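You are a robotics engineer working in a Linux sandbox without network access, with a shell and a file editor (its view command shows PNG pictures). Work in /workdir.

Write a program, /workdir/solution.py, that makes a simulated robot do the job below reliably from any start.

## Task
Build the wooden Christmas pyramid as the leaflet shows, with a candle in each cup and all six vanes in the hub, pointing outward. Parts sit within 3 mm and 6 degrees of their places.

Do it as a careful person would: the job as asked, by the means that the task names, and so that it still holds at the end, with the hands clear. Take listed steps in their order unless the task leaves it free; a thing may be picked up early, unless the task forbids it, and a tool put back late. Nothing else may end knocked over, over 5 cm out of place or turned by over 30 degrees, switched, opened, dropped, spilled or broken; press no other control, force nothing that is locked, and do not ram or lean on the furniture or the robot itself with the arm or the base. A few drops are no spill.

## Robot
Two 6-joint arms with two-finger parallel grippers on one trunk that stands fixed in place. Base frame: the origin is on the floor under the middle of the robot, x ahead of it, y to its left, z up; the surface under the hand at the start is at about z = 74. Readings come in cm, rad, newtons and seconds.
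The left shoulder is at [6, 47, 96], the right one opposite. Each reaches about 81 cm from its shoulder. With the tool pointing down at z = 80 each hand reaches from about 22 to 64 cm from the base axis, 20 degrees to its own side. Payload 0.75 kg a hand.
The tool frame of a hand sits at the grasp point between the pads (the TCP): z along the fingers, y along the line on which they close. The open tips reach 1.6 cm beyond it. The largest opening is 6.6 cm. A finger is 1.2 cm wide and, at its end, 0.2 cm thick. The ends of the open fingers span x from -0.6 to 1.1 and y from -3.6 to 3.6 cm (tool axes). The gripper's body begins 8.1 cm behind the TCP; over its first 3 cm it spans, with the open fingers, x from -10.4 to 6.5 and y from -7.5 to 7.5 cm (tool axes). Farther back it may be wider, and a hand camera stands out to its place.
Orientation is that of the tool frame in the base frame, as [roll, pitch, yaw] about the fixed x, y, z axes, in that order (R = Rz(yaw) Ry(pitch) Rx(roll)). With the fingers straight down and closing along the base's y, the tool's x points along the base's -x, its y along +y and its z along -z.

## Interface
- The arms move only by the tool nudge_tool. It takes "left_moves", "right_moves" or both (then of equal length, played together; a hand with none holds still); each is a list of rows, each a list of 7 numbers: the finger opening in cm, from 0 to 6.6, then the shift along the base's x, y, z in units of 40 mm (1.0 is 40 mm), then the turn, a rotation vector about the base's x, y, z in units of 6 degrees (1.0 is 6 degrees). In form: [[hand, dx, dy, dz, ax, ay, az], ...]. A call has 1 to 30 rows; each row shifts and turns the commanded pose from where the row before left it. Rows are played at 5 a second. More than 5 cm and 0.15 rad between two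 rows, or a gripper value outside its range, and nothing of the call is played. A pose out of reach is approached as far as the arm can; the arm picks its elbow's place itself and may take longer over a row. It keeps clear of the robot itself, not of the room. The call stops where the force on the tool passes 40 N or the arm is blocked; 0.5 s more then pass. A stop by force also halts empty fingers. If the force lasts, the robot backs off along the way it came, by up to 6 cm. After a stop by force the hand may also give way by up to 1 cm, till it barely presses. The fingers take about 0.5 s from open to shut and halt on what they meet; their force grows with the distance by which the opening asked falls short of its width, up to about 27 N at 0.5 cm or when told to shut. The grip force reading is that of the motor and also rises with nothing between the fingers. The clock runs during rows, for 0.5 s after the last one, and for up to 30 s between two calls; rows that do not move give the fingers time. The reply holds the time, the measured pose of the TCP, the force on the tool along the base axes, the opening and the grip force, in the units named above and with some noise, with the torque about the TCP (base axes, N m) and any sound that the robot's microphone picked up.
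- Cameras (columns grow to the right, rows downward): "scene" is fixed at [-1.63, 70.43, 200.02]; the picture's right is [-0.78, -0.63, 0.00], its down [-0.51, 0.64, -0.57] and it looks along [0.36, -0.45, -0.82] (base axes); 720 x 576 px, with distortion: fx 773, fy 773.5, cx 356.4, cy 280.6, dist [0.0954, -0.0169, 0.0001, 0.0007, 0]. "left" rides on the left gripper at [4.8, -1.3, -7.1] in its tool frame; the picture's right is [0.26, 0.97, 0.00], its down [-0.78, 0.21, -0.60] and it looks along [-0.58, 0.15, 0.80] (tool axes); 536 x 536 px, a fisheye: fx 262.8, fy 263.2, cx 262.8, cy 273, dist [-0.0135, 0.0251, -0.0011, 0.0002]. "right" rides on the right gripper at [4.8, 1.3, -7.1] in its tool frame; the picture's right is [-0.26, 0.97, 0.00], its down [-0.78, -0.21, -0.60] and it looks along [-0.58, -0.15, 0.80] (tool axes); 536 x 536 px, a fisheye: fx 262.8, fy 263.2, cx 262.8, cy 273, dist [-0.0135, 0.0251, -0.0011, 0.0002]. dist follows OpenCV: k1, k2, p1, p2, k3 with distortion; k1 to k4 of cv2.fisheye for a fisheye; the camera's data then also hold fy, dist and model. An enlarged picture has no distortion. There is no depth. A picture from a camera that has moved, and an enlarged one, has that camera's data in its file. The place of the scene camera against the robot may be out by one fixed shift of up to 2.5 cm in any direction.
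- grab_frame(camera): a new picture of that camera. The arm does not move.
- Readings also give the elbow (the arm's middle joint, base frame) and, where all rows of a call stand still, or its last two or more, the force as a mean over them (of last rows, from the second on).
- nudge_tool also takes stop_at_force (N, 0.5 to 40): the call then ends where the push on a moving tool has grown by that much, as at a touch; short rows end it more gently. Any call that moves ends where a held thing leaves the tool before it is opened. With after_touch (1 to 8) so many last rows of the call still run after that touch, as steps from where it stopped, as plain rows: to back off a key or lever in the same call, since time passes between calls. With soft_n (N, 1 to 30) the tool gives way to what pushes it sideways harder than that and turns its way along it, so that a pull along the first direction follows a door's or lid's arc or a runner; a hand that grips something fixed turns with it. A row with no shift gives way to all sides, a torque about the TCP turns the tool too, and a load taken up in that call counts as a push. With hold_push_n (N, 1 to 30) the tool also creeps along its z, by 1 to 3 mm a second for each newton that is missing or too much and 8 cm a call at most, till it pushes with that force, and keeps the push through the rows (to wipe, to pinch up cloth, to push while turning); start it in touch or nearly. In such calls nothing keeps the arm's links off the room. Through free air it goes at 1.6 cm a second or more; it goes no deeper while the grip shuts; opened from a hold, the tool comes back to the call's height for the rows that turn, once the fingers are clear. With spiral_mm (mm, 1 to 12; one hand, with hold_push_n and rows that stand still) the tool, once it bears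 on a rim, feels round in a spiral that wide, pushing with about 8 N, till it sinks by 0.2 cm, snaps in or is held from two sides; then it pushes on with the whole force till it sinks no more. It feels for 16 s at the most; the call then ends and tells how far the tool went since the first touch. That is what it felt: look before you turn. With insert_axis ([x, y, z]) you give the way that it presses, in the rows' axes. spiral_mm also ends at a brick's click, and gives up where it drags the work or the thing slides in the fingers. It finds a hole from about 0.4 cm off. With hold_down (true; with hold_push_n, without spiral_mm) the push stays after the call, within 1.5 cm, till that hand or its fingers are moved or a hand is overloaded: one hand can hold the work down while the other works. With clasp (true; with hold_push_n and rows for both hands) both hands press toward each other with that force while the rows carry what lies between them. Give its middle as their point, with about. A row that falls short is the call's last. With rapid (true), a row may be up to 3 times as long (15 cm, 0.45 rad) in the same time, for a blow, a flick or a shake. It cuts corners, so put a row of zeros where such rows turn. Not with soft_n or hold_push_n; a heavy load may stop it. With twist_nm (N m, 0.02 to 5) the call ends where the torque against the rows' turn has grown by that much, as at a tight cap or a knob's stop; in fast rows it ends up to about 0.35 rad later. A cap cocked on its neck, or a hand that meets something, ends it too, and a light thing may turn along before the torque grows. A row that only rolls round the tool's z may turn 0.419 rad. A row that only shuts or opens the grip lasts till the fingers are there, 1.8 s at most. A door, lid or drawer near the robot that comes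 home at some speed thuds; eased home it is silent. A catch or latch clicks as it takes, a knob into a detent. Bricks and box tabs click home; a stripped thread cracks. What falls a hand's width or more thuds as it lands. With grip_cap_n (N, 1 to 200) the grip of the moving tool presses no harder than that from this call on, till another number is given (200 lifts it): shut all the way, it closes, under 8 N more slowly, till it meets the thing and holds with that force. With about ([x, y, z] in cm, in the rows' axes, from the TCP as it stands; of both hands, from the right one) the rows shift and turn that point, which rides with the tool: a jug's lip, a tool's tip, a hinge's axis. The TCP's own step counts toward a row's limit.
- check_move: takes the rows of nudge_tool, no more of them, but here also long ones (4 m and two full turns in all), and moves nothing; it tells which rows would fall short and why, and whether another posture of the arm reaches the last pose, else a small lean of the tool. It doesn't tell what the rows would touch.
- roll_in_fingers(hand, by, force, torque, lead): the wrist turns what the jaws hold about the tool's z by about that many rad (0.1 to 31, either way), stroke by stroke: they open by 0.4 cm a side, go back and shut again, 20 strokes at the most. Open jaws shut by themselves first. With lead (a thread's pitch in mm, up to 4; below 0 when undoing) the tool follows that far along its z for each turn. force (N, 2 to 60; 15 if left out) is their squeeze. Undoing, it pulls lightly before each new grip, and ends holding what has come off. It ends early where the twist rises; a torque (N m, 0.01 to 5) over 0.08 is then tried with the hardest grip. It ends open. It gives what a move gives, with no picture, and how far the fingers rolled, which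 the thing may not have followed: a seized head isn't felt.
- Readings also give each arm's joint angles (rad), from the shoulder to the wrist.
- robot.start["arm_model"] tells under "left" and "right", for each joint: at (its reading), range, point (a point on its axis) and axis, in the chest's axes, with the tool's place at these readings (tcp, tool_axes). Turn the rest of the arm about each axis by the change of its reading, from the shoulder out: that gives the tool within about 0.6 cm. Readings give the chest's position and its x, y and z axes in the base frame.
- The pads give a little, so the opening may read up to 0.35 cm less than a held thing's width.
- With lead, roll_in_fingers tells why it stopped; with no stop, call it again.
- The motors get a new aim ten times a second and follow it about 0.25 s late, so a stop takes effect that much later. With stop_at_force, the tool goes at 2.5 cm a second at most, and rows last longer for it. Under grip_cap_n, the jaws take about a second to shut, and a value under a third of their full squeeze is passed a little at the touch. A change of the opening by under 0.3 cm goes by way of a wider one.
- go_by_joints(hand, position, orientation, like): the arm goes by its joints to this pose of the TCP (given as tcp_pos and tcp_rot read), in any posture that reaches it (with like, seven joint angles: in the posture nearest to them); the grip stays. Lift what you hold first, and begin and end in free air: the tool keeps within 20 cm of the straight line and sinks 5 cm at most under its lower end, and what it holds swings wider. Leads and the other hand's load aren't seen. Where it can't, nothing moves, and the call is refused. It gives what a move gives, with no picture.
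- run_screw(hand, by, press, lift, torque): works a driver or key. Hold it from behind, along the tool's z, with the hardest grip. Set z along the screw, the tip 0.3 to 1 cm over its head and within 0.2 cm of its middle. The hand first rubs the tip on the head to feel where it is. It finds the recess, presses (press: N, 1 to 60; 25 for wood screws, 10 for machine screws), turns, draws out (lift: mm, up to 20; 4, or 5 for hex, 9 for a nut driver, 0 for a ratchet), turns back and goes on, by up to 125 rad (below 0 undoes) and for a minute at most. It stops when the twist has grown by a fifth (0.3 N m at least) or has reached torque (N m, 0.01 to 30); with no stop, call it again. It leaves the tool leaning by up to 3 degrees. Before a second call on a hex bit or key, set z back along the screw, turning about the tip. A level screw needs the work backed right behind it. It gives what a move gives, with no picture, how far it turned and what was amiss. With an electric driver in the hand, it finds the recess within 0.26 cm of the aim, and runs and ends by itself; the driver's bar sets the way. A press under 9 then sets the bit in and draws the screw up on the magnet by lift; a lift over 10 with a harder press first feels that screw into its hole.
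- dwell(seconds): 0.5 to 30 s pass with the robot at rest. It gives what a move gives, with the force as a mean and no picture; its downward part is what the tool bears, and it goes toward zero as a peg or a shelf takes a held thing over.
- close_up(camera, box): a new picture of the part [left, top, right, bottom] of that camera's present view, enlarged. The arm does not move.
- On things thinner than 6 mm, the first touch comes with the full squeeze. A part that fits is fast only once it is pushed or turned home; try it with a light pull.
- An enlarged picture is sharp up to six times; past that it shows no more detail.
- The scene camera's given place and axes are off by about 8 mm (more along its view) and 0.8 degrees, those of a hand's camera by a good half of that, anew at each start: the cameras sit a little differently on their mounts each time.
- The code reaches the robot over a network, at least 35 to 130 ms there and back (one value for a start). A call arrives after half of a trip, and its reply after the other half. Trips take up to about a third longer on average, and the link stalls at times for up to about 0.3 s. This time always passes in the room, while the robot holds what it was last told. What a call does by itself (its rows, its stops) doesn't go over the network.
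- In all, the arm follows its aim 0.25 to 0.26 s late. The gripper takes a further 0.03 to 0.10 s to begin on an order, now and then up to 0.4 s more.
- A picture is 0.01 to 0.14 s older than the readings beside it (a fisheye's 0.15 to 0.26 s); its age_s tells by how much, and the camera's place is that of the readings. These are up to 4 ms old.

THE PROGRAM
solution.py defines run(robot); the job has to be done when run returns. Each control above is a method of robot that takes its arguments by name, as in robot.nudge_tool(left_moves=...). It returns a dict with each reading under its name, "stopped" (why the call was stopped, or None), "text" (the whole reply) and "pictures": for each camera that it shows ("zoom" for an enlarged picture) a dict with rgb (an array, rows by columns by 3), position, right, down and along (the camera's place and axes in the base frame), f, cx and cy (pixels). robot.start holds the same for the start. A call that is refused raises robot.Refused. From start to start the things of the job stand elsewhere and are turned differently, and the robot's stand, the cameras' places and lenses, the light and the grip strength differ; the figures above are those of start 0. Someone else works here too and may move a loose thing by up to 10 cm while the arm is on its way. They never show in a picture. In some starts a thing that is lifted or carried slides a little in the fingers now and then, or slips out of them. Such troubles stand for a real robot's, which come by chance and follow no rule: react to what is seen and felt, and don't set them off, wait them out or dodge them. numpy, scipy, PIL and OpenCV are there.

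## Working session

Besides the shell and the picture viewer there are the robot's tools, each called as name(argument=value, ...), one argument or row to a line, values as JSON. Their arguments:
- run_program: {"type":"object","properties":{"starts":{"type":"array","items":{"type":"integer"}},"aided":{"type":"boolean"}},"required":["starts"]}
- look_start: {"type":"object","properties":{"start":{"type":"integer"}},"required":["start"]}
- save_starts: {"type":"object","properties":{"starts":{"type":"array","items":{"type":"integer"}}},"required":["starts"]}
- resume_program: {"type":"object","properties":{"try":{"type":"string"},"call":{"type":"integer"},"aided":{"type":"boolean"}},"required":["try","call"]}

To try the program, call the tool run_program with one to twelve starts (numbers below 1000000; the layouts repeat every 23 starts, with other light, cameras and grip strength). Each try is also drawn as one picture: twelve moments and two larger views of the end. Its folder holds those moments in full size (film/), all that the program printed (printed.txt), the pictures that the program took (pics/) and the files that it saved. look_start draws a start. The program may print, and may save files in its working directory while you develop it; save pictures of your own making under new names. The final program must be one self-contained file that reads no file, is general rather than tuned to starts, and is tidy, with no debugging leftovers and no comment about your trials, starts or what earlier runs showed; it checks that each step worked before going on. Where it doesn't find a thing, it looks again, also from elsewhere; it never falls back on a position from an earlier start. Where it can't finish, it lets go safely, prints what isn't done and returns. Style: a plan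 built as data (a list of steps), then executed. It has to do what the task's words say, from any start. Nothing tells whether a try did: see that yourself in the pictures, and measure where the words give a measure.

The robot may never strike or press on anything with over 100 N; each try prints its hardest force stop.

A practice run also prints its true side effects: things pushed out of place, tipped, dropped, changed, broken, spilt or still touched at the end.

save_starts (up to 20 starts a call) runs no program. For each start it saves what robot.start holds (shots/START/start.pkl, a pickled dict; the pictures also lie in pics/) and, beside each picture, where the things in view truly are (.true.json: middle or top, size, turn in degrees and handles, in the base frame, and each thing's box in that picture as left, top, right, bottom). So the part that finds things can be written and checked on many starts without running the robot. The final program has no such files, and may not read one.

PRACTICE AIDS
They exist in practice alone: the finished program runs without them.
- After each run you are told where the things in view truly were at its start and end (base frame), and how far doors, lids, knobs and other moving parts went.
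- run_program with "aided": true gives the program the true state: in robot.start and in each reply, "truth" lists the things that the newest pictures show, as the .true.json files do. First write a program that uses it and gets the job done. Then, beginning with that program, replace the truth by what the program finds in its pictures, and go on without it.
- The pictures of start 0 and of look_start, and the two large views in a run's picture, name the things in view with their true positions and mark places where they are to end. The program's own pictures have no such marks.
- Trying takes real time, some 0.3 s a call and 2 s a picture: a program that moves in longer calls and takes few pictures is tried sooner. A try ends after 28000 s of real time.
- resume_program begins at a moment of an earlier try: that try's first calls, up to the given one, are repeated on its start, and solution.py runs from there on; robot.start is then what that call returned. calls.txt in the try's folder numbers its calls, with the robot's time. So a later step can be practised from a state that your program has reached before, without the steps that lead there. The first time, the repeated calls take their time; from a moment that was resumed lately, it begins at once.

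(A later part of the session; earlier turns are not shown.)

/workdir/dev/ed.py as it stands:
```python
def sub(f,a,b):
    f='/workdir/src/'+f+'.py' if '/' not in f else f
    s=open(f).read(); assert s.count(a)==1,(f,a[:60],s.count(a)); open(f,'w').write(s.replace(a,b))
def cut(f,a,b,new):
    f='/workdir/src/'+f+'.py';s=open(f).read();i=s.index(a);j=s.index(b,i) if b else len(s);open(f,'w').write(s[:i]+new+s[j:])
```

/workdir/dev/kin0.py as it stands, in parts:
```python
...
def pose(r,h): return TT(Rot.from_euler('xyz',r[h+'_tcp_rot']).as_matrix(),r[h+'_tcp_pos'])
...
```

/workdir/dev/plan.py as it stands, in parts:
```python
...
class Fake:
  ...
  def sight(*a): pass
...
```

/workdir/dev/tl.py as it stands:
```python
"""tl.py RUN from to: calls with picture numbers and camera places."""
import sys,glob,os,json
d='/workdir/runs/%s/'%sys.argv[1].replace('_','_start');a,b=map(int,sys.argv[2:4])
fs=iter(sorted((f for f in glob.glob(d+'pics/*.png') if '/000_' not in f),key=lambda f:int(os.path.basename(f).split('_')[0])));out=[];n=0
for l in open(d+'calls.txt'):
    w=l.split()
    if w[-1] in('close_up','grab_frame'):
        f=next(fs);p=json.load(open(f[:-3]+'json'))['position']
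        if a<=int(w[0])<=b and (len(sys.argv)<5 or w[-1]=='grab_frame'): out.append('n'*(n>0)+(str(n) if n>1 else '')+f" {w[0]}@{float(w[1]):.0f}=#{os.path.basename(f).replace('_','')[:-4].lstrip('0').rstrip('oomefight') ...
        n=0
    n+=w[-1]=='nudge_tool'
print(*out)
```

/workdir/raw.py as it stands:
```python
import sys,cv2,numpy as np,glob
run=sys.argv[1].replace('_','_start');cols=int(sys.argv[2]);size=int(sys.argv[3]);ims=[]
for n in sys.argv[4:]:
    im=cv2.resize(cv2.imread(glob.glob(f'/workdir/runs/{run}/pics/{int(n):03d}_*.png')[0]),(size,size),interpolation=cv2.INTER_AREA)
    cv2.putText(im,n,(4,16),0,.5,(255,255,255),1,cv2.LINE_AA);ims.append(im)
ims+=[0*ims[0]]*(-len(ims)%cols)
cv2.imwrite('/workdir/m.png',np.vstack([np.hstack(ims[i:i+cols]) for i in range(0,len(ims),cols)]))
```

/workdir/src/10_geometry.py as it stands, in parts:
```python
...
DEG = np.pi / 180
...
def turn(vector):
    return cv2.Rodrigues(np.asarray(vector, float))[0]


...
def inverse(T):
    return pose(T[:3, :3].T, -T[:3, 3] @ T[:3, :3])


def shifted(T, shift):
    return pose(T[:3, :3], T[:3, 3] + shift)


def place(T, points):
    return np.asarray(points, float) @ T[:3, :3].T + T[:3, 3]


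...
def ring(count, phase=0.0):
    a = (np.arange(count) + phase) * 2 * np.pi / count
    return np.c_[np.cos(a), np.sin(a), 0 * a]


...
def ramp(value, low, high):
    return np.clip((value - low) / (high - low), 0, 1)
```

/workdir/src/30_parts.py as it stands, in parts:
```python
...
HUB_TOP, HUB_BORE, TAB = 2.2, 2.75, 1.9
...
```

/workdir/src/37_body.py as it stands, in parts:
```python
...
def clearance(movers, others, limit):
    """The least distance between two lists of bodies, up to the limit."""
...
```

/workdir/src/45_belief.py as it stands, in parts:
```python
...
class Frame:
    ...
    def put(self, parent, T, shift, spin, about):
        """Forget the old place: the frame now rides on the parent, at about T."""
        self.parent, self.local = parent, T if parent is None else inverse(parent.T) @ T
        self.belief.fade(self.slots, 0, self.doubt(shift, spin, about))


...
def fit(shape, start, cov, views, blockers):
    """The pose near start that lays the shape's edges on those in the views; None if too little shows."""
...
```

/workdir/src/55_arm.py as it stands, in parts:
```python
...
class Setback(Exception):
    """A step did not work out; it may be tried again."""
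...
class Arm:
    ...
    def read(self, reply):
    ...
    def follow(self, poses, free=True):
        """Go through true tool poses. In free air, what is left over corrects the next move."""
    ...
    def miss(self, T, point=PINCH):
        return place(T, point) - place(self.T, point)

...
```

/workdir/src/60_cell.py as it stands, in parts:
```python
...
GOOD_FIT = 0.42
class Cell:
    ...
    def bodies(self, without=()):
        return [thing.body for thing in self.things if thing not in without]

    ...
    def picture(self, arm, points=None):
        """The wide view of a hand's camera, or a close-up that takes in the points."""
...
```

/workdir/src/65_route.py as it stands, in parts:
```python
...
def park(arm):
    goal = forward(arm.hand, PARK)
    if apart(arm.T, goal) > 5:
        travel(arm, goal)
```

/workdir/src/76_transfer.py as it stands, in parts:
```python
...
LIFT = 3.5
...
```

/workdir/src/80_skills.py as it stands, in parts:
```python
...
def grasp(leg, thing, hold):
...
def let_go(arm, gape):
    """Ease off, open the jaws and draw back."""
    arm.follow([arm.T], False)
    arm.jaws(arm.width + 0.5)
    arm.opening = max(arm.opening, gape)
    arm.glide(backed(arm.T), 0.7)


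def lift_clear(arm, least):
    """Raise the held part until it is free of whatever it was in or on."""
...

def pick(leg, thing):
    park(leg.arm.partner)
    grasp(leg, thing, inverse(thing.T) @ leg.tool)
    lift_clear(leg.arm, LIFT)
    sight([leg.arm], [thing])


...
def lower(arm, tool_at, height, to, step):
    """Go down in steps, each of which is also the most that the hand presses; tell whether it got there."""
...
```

View /workdir/runs/034_start225/film.png

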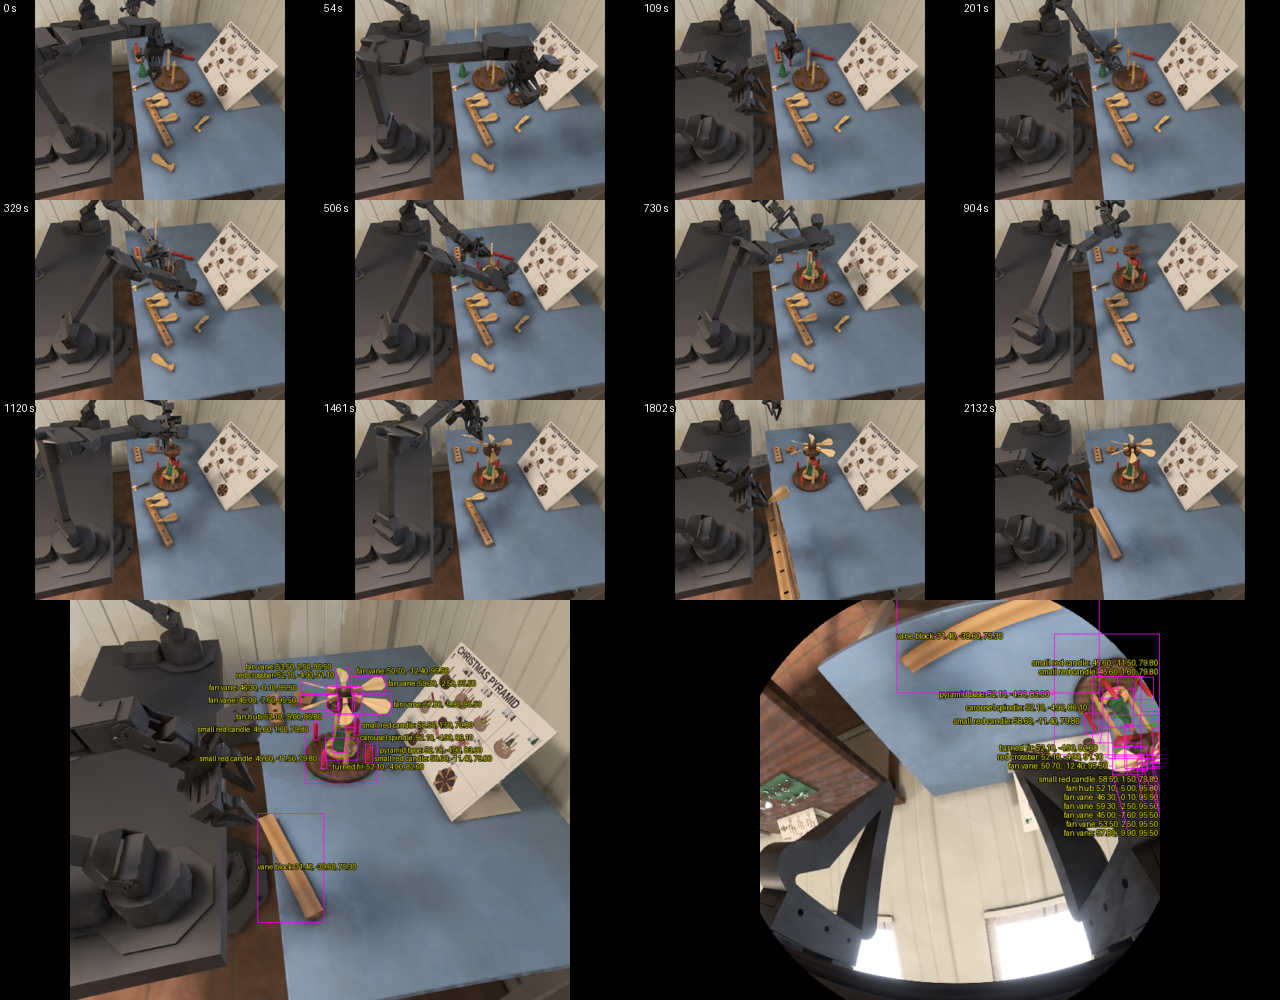

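```bash
cd /workdir && awk '$2>1480 && $2<1484' runs/034_start225/calls.txt | head -1; python3 dev/tl.py 034_225 1080 1300 | cut -c1-3000
```

```text
1061 1480.7 s dwell
n16 1082@1503=#1144z(47,-7,110)  1084@1504=#1146z(53,14,105) n3 1089@1520=#1151z(45,-17,112)  1091@1521=#1153r(45,-17,112) n 1094@1525=#1156z(48,-15,104) n8 1104@1542=#1167z(40,-12,105) n 1107@1548=#1170z(39,-20,100)  1109@1549=#1172r(39,-20,100) n 1112@1554=#1175z(39,-20,91) n 1115@1556=#1178z(38,-21,89) n5 1122@1565=#1185z(37,-21,91) n 1125@1573=#1188z(51,-12,118)  1127@1574=#1190r(51,-12,118) n3 1132@1585=#1195z(52,-8,110)  1134@1586=#1197z(44,12,108) n4 1140@1593=#1203l(44,12,108)  1142@1594=#1205r(51,-9,110) n4 1148@1629=#1212l(50,21,96) n3 1153@1647=#1217l(35,-2,112) n2 1157@1656=#1221l(55,30,88) n 1160@1663=#1224l(23,5,99) n3 1165@1707=#1229z(49,-13,117)  1167@1708=#1231r(49,-13,117) n5 1174@1721=#1239z(52,-9,110)  1176@1722=#1241z(39,9,106) n6 1184@1730=#1249z(51,-9,109)  1186@1731=#1251z(39,9,106) n7 1195@1741=#1260l(39,8,106)  1197@1742=#1262r(52,-7,114) n3 1202@1771=#1267l(36,12,109) n2 1206@1782=#1271l(53,25,94) n2 1210@1804=#1276l(31,18,110) n 1213@1809=#1279l(41,15,110) n 1216@1813=#1282l(42,29,110) n 1219@1818=#1285l(39,46,110) n 1222@1822=#1288l(29,51,109) n 1225@1827=#1291l(35,38,109) n2 1229@1857=#1295l(35,37,110)  1231@1859=#1297r(19,-46,109) n 1234@1876=#1300l(34,11,110) n 1237@1880=#1303l(44,17,110) n 1240@1884=#1306l(43,23,111) n 1243@1889=#1309l(42,44,110) n 1246@1893=#1312l(29,56,110) n 1249@1898=#1316l(36,44,109) n3 1254@1935=#1321z(51,-8,117)  1256@1936=#1323r(51,-8,117) n5 1263@1950=#1330z(53,-6,108)  1265@1951=#1332z(36,8,108) n4 1271@1977=#1338z(36,7,98) n 1274@1983=#1341z(39,32,112)  1276@1984=#1343l(39,32,112) n 1279@1987=#1346z(39,32,103) n 1282@1990=#1349z(38,30,101) n7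 1291@2001=#1359z(33,5,100)  1293@2002=#1361z(37,29,101) n3 1298@2014=#1366z(30,25,105)
```

```bash
cd /workdir && python3 raw.py 034_225 4 380 1172 1178 1185 1190 1203 1224 1332 1338
```

```text
(no output)
```

View /workdir/m.png

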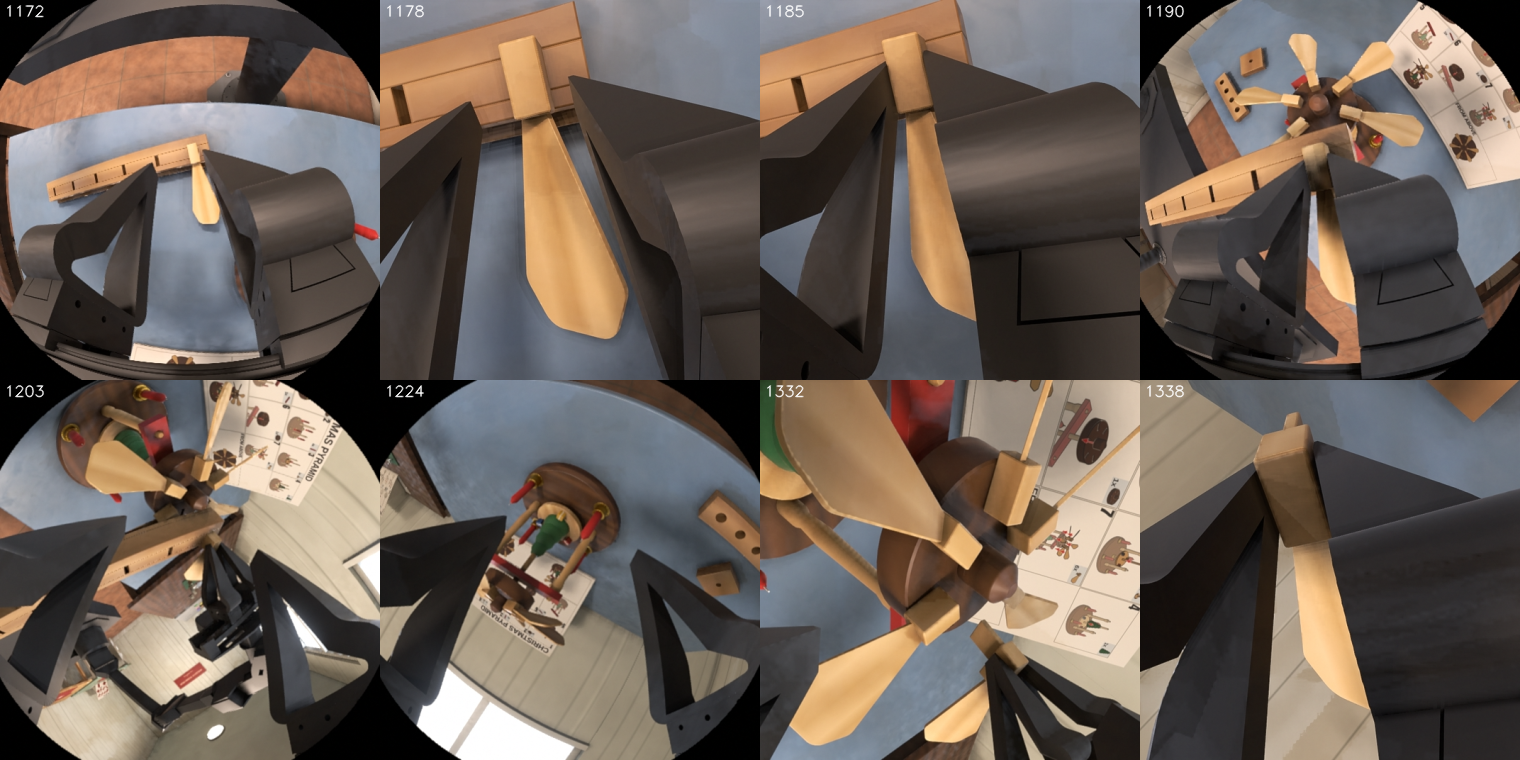

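```bash
cd /workdir && sed -n '80,140p' dev/dbg.py; python3 - <<'E'
exec(open('dev/ed.py').read())
sub('80_skills','''def pick(leg, thing):
    park(leg.arm.partner)
    grasp(leg, thing, inverse(thing.T) @ leg.tool)
    lift_clear(leg.arm, LIFT)
    sight([leg.arm], [thing])
''','''def rock(arm, sway):
    """Raise the held part a little while rocking it from side to side, which frees a tab that binds."""
    thing, rises = arm.held, np.linspace(0, 1, 37)
    rolls = sway * ramp(rises, -0.3, 0.6) * np.sin(6 * np.pi * rises)
    poses = [shifted(thing.T, rise * TAB * Z) @ pose(turn(X * roll)) for rise, roll in zip(rises, rolls)]
    arm.follow([T @ inverse(thing.local) for T in poses], False)


def hangs_on(arm, block, hole):
    """Whether a block has come up with the part that was in this hole of it."""
    cell, thing = arm.cell, arm.held
    view = cell.picture(arm, place(thing.T, 6 * ring(8) - 2 * Z))
    doubt = block.doubt([0.15, 0.15, 0.5], [0.06, 0.03, 0.03], block.T @ hole)
    fits = [fit(block.shape, T, doubt, [view], cell.bodies([block]))
            for T in (block.T, shifted(thing.T, -0.4 * Z) @ inverse(hole))]
    best = max(fits, key=lambda found: found.quality if found else 0)
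    return best and best.quality > GOOD_FIT and clearance([thing.body], [(block.shape, best.T)], 1.0) < 0.2


def pick(leg, thing):
    arm, block, hole = leg.arm, thing.parent, thing.local
    park(arm.partner)
    grasp(leg, thing, inverse(thing.T) @ leg.tool)
    start = arm.T
    if block and thing.failures:
        rock(arm, min(4 + 2 * len(thing.failures), 10) * DEG)
    lift_clear(arm, LIFT + arm.miss(start)[2])
    sight([arm], [thing])
    if block and hangs_on(arm, block, hole):
        lower(arm, lambda h: shifted(start, h * Z), lambda: -arm.miss(start)[2], 0.1, 0.7)
        thing.grip, thing.failures = None, thing.failures + [(arm, leg.grip.T)]
        thing.put(block, block.T @ hole, 0.1, 0.03, thing.T)
        let_go(arm, leg.grip.gape)
        raise Setback(f"the {thing.kind} binds in the {block.kind}")
''')
E
grep -n "def shoulder" -A3 src/35_kin.py
```

```text
def true_of(t):
    c=[u for u in D.truth if KIND.get(u['name'])==t.kind]
    return min(c,key=lambda u:norm(t.middle-u['centre'])) if c else None
def state(t):
    u=true_of(t);s='' if u is None else f"TRUE {u['centre']} yaw {u['yaw']} tilt {u['tilt']}"
    if t.seat: E=inverse(t.seat.T)@t.T;s+=f" seat err {E[:3,3]*10} tilt {angle(E[:3,2],Z)/DEG:.1f}"+(' yaw %.1f'%(E[1,0]/DEG))*(t.kind=='vane')
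    return f"{t.kind} est {t.middle} tilt {angle(t.T[:3,2],Z)/DEG:.0f} {s}"
for _n in list(ACTIONS):
    @wrap(ACTIONS,_n)
    def _(old,leg,t):
        log('==',leg.action,t.kind,leg.arm.hand,'w',leg.grip.width,'tilt %.0f'%(angle(leg.tool[:3,2],-Z)/DEG),'camup'*int(leg.tool[2,0]>.1),'skew %.0f'%(norm(turn_vector(leg.grip.skew[:3,:3]))/DEG),'q',joints_for(leg.arm.hand,leg.tool),'t',D.cell.reply['t'],'real %.0f cpu %.0f'%(time.time()-D.t0,time.process_time()))
        try: old(leg,t)
        finally: flush();log('  ->',state(t))
SHARED={**{('s',k):s for k,s in SHAPES.items()},**{('p',st.part,i,j):p for j,st in enumerate(PLAN) for i,p in enumerate(st.places)}}
class P(pickle.Pickler):
    def persistent_id(s,o):
        if o is D.cell.robot: return ('robot',)
        if isinstance(o,type) and G.get(o.__name__) is o: return ('c',o.__name__)
        return next((k for k,v in SHARED.items() if v is o),None)
def load(f,robot=None):
    class U(pickle.Unpickler):
        def persistent_load(s,k): return robot if k[0]=='robot' else G[k[1]] if k[0]=='c' else SHARED[k]
    return U(open(f,'rb')).load()
def snap(cell):
    for a in cell.arms.values(): a.lens.rgb=None
    cell.reply={k:v for k,v in cell.reply.items() if k!='pictures'};os.makedirs('s',exist_ok=True);P(open(f's/{D.calls}.pkl','wb')).dump(cell)
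@wrap(G,'advance')
def _(old,cell,step):
    D.cell=cell;snap(cell)
    if D.stop and step.name.startswith(D.stop): raise Enough
    old(cell,step)
@wrap(G,'sight')
def _(old,arms,*a,**k):
    snap(arms[0].cell);return old(arms,*a,**k)
@wrap(G,'run')
def _(old,robot):
    try:
        if robot.start['t']>0:
            D.calls=int(D.resume.split('/')[-1]);cell=load('/workdir/runs/%s/s/%s.pkl'%tuple(D.resume.split('/')),robot)
            log('resumed',cell.reply['t'],robot.start['t']);cell.reply=robot.start;cell.recall(robot.start);D.cell=cell;build(cell);withdraw(cell)
        else: old(robot)
    except Enough: log('enough')
    except Exception: log(traceback.format_exc());_print('CRASH',traceback.format_exc()[-300:])
    flush();log('END undone',len(undone(D.cell)),'real %.0f cpu %.0f'%(time.time()-D.t0,time.process_time()))
@wrap(Arm,'follow')
def _(old,arm,poses,*a,**k):
    q,aim,w=arm.q,arm.aim,np.r_[force(arm),arm.cell.reply[arm.hand+'_moment']]
    try: old(arm,poses,*a,**k)
    finally: pickle.dump((D.calls,arm.hand,a,q,arm.readings_for(poses[-1]),arm.q,aim,D.sent,w,np.r_[force(arm),arm.cell.reply[arm.hand+'_moment']],arm.cell.reply['t']),open('moves.pkl','ab'))
@wrap(Arm,'send')
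def _(old,arm,aims,**k):
    D.sent=aims[-1];return old(arm,aims,**k)
21:def shoulder(hand):
22-    return np.array([6.0, -47.0 * SIDE[hand], 96.0])
23-
24-
```

```bash
cd /workdir && ls && wc -l src/* && md5sum solution.py bak/solution_033.py && diff -r src bak/src_h
```

```text
a.png
all23.txt
b.sh
bak
build.py
dev
lay.py
lg.sh
m.png
m0.jpg
m0.png
m1.jpg
m1.png
mont.py
pics
raw.py
rg.sh
runs
sh.py
shots
solution.py
src
start0
sur.sh
    21 src/00_head.py
    89 src/10_geometry.py
   178 src/20_shape.py
    64 src/30_parts.py
    40 src/32_steps.py
    74 src/35_kin.py
    81 src/37_body.py
   127 src/40_view.py
   192 src/45_belief.py
   140 src/55_arm.py
    99 src/60_cell.py
    92 src/65_route.py
   175 src/70_search.py
   112 src/72_survey.py
    76 src/74_grips.py
   162 src/76_transfer.py
   128 src/78_look.py
   285 src/80_skills.py
   165 src/85_shove.py
   155 src/90_run.py
  2455 total
76105f4a50587efa27cc6ba92ea950b5  solution.py
76105f4a50587efa27cc6ba92ea950b5  bak/solution_033.py
diff -r src/80_skills.py bak/src_h/80_skills.py
77,95d76
< def rock(arm, sway):
<     """Raise the held part a little while rocking it from side to side, which frees a tab that binds."""
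<     thing, rises = arm.held, np.linspace(0, 1, 37)
<     rolls = sway * ramp(rises, -0.3, 0.6) * np.sin(6 * np.pi * rises)
<     poses = [shifted(thing.T, rise * TAB * Z) @ pose(turn(X * roll)) for rise, roll in zip(rises, rolls)]
<     arm.follow([T @ inverse(thing.local) for T in poses], False)
< 
< 
< def hangs_on(arm, block, hole):
<     """Whether a block has come up with the part that was in this hole of it."""
<     cell, thing = arm.cell, arm.held
<     view = cell.picture(arm, place(thing.T, 6 * ring(8) - 2 * Z))
<     doubt = block.doubt([0.15, 0.15, 0.5], [0.06, 0.03, 0.03], block.T @ hole)
<     fits = [fit(block.shape, T, doubt, [view], cell.bodies([block]))
<             for T in (block.T, shifted(thing.T, -0.4 * Z) @ inverse(hole))]
<     best = max(fits, key=lambda found: found.quality if found else 0)
<     return best and best.quality > GOOD_FIT and clearance([thing.body], [(block.shape, best.T)], 1.0) < 0.2
< 
< 
97,98c78
<     arm, block, hole = leg.arm, thing.parent, thing.local
<     park(arm.partner)
---
>     park(leg.arm.partner)
100,110c80,81
<     start = arm.T
<     if block and thing.failures:
<         rock(arm, min(4 + 2 * len(thing.failures), 10) * DEG)
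<     lift_clear(arm, LIFT + arm.miss(start)[2])
<     sight([arm], [thing])
<     if block and hangs_on(arm, block, hole):
<         lower(arm, lambda h: shifted(start, h * Z), lambda: -arm.miss(start)[2], 0.1, 0.7)
<         thing.grip, thing.failures = None, thing.failures + [(arm, leg.grip.T)]
<         thing.put(block, block.T @ hole, 0.1, 0.03, thing.T)
<         let_go(arm, leg.grip.gape)
<         raise Setback(f"the {thing.kind} binds in the {block.kind}")
---
>     lift_clear(leg.arm, LIFT)
>     sight([leg.arm], [thing])
```

```bash
cd /workdir && cat src/80_skills*
```

```text
# ---------------------------------------------------------------- handling parts

EMPTY = 0.05


def approach(arm, goal, thing):
    """Come down to a pose near a thing, with a look on the way whether it is still there."""
    space, load = Space(arm), arm.cargo

    def awkwardness(above):
        way = [blend(goal, above, share) for share in (0.3, 0.6, 1)]
        return strain(arm.hand, np.array(way)).max() / 3 - sum(space.room(T, arm.opening, load, 3.0) for T in way)

    if apart(arm.T, goal) > 12:
        travel(arm, min((shifted(goal, 9 * unit(Z - back * goal[:3, 2])) for back in (0.6, 0, 2, 9)), key=awkwardness))
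        expected = thing.T
        sight([arm], [thing], jolt=2.0)
        if apart(expected, thing.T) > 3:
            raise Setback(f"the {thing.kind} has moved")
        glance(arm)
    travel(arm, goal)


def close_on(arm, grip, thing, hold, skewed=False):
    """Close the jaws on a thing; hold is the tool's pose in the thing's axes."""
    arm.opening = grip.gape
    thing.failures.append((arm, grip.T))
    approach(arm, backed(thing.T @ hold), thing)
    sight([arm], [thing])
    if norm(arm.miss(backed(thing.T @ hold))) > 1.5 or apart(arm.T, backed(thing.T @ hold)) > 9:
        raise Setback(f"the {thing.kind} has moved")
    arm.glide(backed(thing.T @ hold, 2.2))
    sight([arm], [thing])
    arm.glide(thing.T @ hold, 0.5, False)
    arm.settle(thing.T @ hold, 0.1)
    thing.handled = thing.shape.portable
    for opening, rise in ((1.35, 0), (0.95, 0.2), (0.55, 0.4), (0.15, 0.5)) if skewed else ():
        arm.opening = grip.width + opening
        with suppress(Setback):
            arm.glide(shifted(thing.T @ hold, rise * (thing.kind == "vane") * Z), free=False)
    arm.jaws(0)
    if arm.width < EMPTY or not skewed and abs(arm.width + 0.13 - grip.width) > 0.4:
        let_go(arm, grip.gape)
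        sight([arm], [thing], jolt=2.0)
        raise Setback(f"the jaws missed the {thing.kind}")
    thing.failures.pop()


def grasp(leg, thing, hold):
    arm, grip = leg.arm, leg.grip
    skewed = leg.action == "pick" and is_turned(grip.skew)
    close_on(arm, grip, thing, hold, skewed)
    thing.put(arm, arm.T @ inverse(grip.T if skewed else hold), np.array([0.15, 0.06, 0.15]) * (1 + 2 * skewed),
              np.array([0.02, 0.04, 0.02]) * (1 + 3 * skewed), arm.T @ pose(p=PINCH))
    thing.grip, thing.seat = grip, None


def let_go(arm, gape):
    """Ease off, open the jaws and draw back."""
    arm.follow([arm.T], False)
    arm.jaws(arm.width + 0.5)
    arm.opening = max(arm.opening, gape)
    arm.glide(backed(arm.T), 0.7)


def lift_clear(arm, least):
    """Raise the held part until it is free of whatever it was in or on."""
    thing = arm.held
    for height in np.arange(least, SPINDLE_LENGTH, 0.5):
        body = [(thing.shape, shifted(thing.T, height * Z))]
        if min(clearance(body, arm.cell.bodies([thing]), 1.0), headroom(body)) > 0.6:
            if height:
                arm.glide(shifted(arm.T, height * Z), 0.5)
            return


def rock(arm, sway):
    """Raise the held part a little while rocking it from side to side, which frees a tab that binds."""
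    thing, rises = arm.held, np.linspace(0, 1, 37)
    rolls = sway * ramp(rises, -0.3, 0.6) * np.sin(6 * np.pi * rises)
    poses = [shifted(thing.T, rise * TAB * Z) @ pose(turn(X * roll)) for rise, roll in zip(rises, rolls)]
    arm.follow([T @ inverse(thing.local) for T in poses], False)


def hangs_on(arm, block, hole):
    """Whether a block has come up with the part that was in this hole of it."""
    cell, thing = arm.cell, arm.held
    view = cell.picture(arm, place(thing.T, 6 * ring(8) - 2 * Z))
    doubt = block.doubt([0.15, 0.15, 0.5], [0.06, 0.03, 0.03], block.T @ hole)
    fits = [fit(block.shape, T, doubt, [view], cell.bodies([block]))
            for T in (block.T, shifted(thing.T, -0.4 * Z) @ inverse(hole))]
    best = max(fits, key=lambda found: found.quality if found else 0)
    return best and best.quality > GOOD_FIT and clearance([thing.body], [(block.shape, best.T)], 1.0) < 0.2


def pick(leg, thing):
    arm, block, hole = leg.arm, thing.parent, thing.local
    park(arm.partner)
    grasp(leg, thing, inverse(thing.T) @ leg.tool)
    start = arm.T
    if block and thing.failures:
        rock(arm, min(4 + 2 * len(thing.failures), 10) * DEG)
    lift_clear(arm, LIFT + arm.miss(start)[2])
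    sight([arm], [thing])
    if block and hangs_on(arm, block, hole):
        lower(arm, lambda h: shifted(start, h * Z), lambda: -arm.miss(start)[2], 0.1, 0.7)
        thing.grip, thing.failures = None, thing.failures + [(arm, leg.grip.T)]
        thing.put(block, block.T @ hole, 0.1, 0.03, thing.T)
        let_go(arm, leg.grip.gape)
        raise Setback(f"the {thing.kind} binds in the {block.kind}")


def hand_over(leg, thing):
    hold = inverse(leg.tool @ thing.local) @ leg.target.tool
    park(leg.arm.partner)
    travel(leg.arm, leg.tool)
    sight([leg.arm], [thing])
    grasp(leg.target, thing, hold)
    let_go(leg.arm, leg.grip.gape)
    sight([leg.arm, leg.target.arm], [thing])


def lower(arm, tool_at, height, to, step):
    """Go down in steps, each of which is also the most that the hand presses; tell whether it got there."""
    stalls = 0
    while height() > to and stalls < 2:
        before = height()
        aim = max(before - step, to - 0.35)
        arm.glide(tool_at(aim), 0.15 + step / 8, False)
        stalls = stalls + 1 if before - height() < 0.22 * (before - aim) else 0
    return height() <= to


def set_down(leg, thing):
    arm, cell = leg.arm, leg.arm.cell
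    park(arm.partner)
    travel(arm, shifted(leg.tool, LIFT * Z))
    glance(arm)
    cell.track(thing, cell.picture(arm, place(thing.T, thing.shape.corners)), 1.0)
    lowest = headroom([(thing.shape, leg.tool @ thing.local), *finger_bodies(leg.tool, arm.width)])
    down = shifted(leg.tool, -lowest * Z)
    arm.glide(shifted(down, 1.0 * Z), 0.6)
    lower(arm, lambda h: shifted(down, h * Z), lambda: -arm.miss(down)[2], -0.5, 0.35)
    if arm.miss(down)[2] < -0.6 and len(cell.snags) < 2:
        cell.snags.append(np.r_[thing.middle[:2], TABLE])
        arm.glide(shifted(arm.T, LIFT * Z), 0.6)
        raise Setback(f"the {thing.kind} does not get down to the table here")
    thing.grip = None
    thing.lay(on_table(thing.shape, thing.T, 1), 0.8 if is_turned(leg.grip.slant) else 0.2)
    let_go(arm, leg.grip.gape)
    sight([arm], [thing], jolt=2.0)


def put_aside(arm):
    """Lay the held part on a free spot, as nearly upright as the arm allows."""
    thing, space, options = arm.held, Space(arm, partner=False), []
    for spot in free_spots(arm.cell, thing, *ON_TABLE, 5.0, 600):
        lean = turn(RANDOM.normal(0, RANDOM.choice([0, 0.3, 1.5]), 3))
        T = pose(lean @ about_z(RANDOM.uniform(-np.pi, np.pi))) @ thing.shape.rests[0]
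        T = shifted(T, (spot - place(T, thing.shape.middle)) * [1, 1, 0] - headroom([(thing.shape, T)]) * Z)
        tool = T @ inverse(thing.local)
        cost = strain(arm.hand, np.array([tool, backed(tool), shifted(tool, LIFT * Z)])).max()
        if cost < np.inf:
            room = clearance([(thing.shape, T)], space.obstacles, space.room(tool, thing.grip.gape, limit=1.0))
            options.append((cost + 5 * norm(turn_vector(lean)) - 8 * room, tool))
    if not options:
        raise Setback(f"no place to lay the {thing.kind} down")
    set_down(Leg("lay", arm, thing.grip, min(options, key=lambda option: option[0])[1], None), thing)


class Insertion:
    """Takes a held part into its seat, watched by the other hand."""

    def __init__(self, leg, thing):
        self.arm, self.seat, self.thing = leg.arm, leg.target, thing
        self.home = inverse(self.seat.host.T) @ leg.tool @ thing.local
        self.tip = thing.shape.low[2] * Z
        self.guides = self.arm.cell.all("spindle") if thing.kind in ("fir", "crossbar", "hub") else []
        self.eyes, self.probe = [self.arm], np.zeros(3)

    def part_at(self, height):
        """The part's pose so high above its seat; at the spindle's top it follows the spindle's lean."""
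        T = self.seat.host.T @ self.home @ pose(p=height * Z + self.probe)
        for spindle in self.guides:
            off = unplace(T, place(spindle.T, SPINDLE_LENGTH * Z)) * [1, 1, 0] + self.probe
            T = T @ pose(p=off * ramp(self.seat.mouths[0] - height, 3.0, 1.0))
        return T

    def tool_at(self, height):
        return self.part_at(height) @ inverse(self.thing.local)

    def height(self):
        return unplace(self.seat.T, place(self.thing.T, self.tip))[2] - self.tip[2]

    def offset(self):
        """How far the part's tip lies beside its way in."""
        return norm(place(self.part_at(self.height()), self.tip) - place(self.thing.T, self.tip))

    def around(self, height, radius):
        return place(self.part_at(height), self.tip + radius * ring(8))

    def post_watch(self):
        """Bring the other hand's camera to where it sees the last mouth from a new side."""
        arm, mouths = self.arm, self.seat.mouths
        way = [self.tool_at(height) for height in np.arange(0, mouths[0] + 2, 4)] + [backed(self.tool_at(0))]
        if go_and_watch(arm.partner, self.around(mouths[-1] + 0.3, 1.2),
                        others=[eye.camera.T[:3, 3] for eye in self.eyes],
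                        keep_off=[body for T in way for body in arm_bodies(arm.hand, T, WIDE)]):
            self.eyes = [arm, arm.partner]

    def look(self, mouth):
        points = np.vstack([place(self.thing.T, self.thing.shape.corners), self.around(mouth - 2, 3)])
        if self.seat.host.shape.portable:
            points = np.vstack([points, place(self.seat.host.T, self.seat.host.shape.corners)])
        points = points[norm(points - place(self.part_at(mouth), self.tip), axis=1) < 9.5]
        sight(self.eyes, [self.seat.host, self.thing, *self.guides], points)
        if self.offset() > 2.5 or slack(joints_for(self.arm.hand, self.tool_at(mouth))) < -0.05:
            raise Setback(f"the {self.thing.kind} is far from its way in")

    def line_up(self, mouth, above):
        """Hover over the mouth, then sink towards it in shrinking steps, in which no joint has to turn back."""
        for _ in range(3):
            self.arm.settle(self.tool_at(mouth + above), 0.2)
            self.look(mouth)
            if self.offset() < 0.4 and above < 1.5:
                break
            above = 1.0
        for _ in range(9):
            above = self.height() - mouth
            if above < 0.14 or above < 0.4 and self.offset() < 0.05:
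                break
            self.arm.glide(self.tool_at(mouth + 0.6 * above))

    def enter(self, mouth):
        for attempt in range(7):
            if attempt:
                self.arm.glide(shifted(self.arm.T, (mouth + 1.2 - self.height()) * Z), 0.5)
            if attempt in (2, 5):
                self.post_watch()
            self.probe = 0.1 * ring(4)[attempt % 4] * (attempt > 2)
            self.line_up(mouth, 1.0 if attempt else 2.0)
            if lower(self.arm, self.tool_at, self.height, mouth - 0.6, 0.35 + 0.04 * attempt):
                return
        raise Setback(f"the {self.thing.kind} does not go in")

    def run(self):
        self.thing.failures.append((self.arm, self.thing.grip.T))
        park(self.arm.partner)
        approach(self.arm, self.tool_at(self.seat.mouths[0] + 2), self.seat.host)
        self.post_watch()
        for mouth in self.seat.mouths:
            lower(self.arm, self.tool_at, self.height, mouth + 2.4, 4)
            self.enter(mouth)
        self.finish()

    def finish(self):
        """Push the part down until it stops, let go and check."""
        arm, thing, host = self.arm, self.thing, self.seat.host
        lower(arm, self.tool_at, self.height, 1.2, 4)
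        lower(arm, self.tool_at, self.height, -1.5, 0.45)
        if abs(self.height()) > 0.3:
            self.look(min(self.seat.mouths[-1], 3))
            lower(arm, self.tool_at, self.height, -1.5, 0.45)
        if self.height() > max(1.0, self.seat.mouths[-1] / 7) or self.offset() > 0.8:
            raise Setback(f"the {thing.kind} sticks on its way in")
        gape, thing.grip, thing.seat = thing.grip.gape, None, self.seat
        thing.put(host, host.T @ self.home, [0.04, 0.04, 0.3], 2.5 * thing.shape.play, thing.T)
        let_go(arm, gape)
        sight(self.eyes, [thing, host], place(thing.T, thing.shape.corners))
        confirm_seat(arm.cell, thing)


def press_home(cell, thing):
    """Take hold of a part that stands proud and push it down; pulling it out could lift its host."""
    thing.nudges += 1
    _, leg = Transfer(cell, thing, [thing.seat]).seating()
    if leg and not leg.arm.held:
        park(leg.arm.partner)
        grasp(leg, thing, inverse(thing.T) @ shifted(leg.tool, gap(thing.seat.T, thing.T)[0]))
        Insertion(leg, thing).finish()


ACTIONS = {"pick": pick, "pass": hand_over, "lay": set_down, "seat": lambda leg, thing: Insertion(leg, thing).run()}
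```

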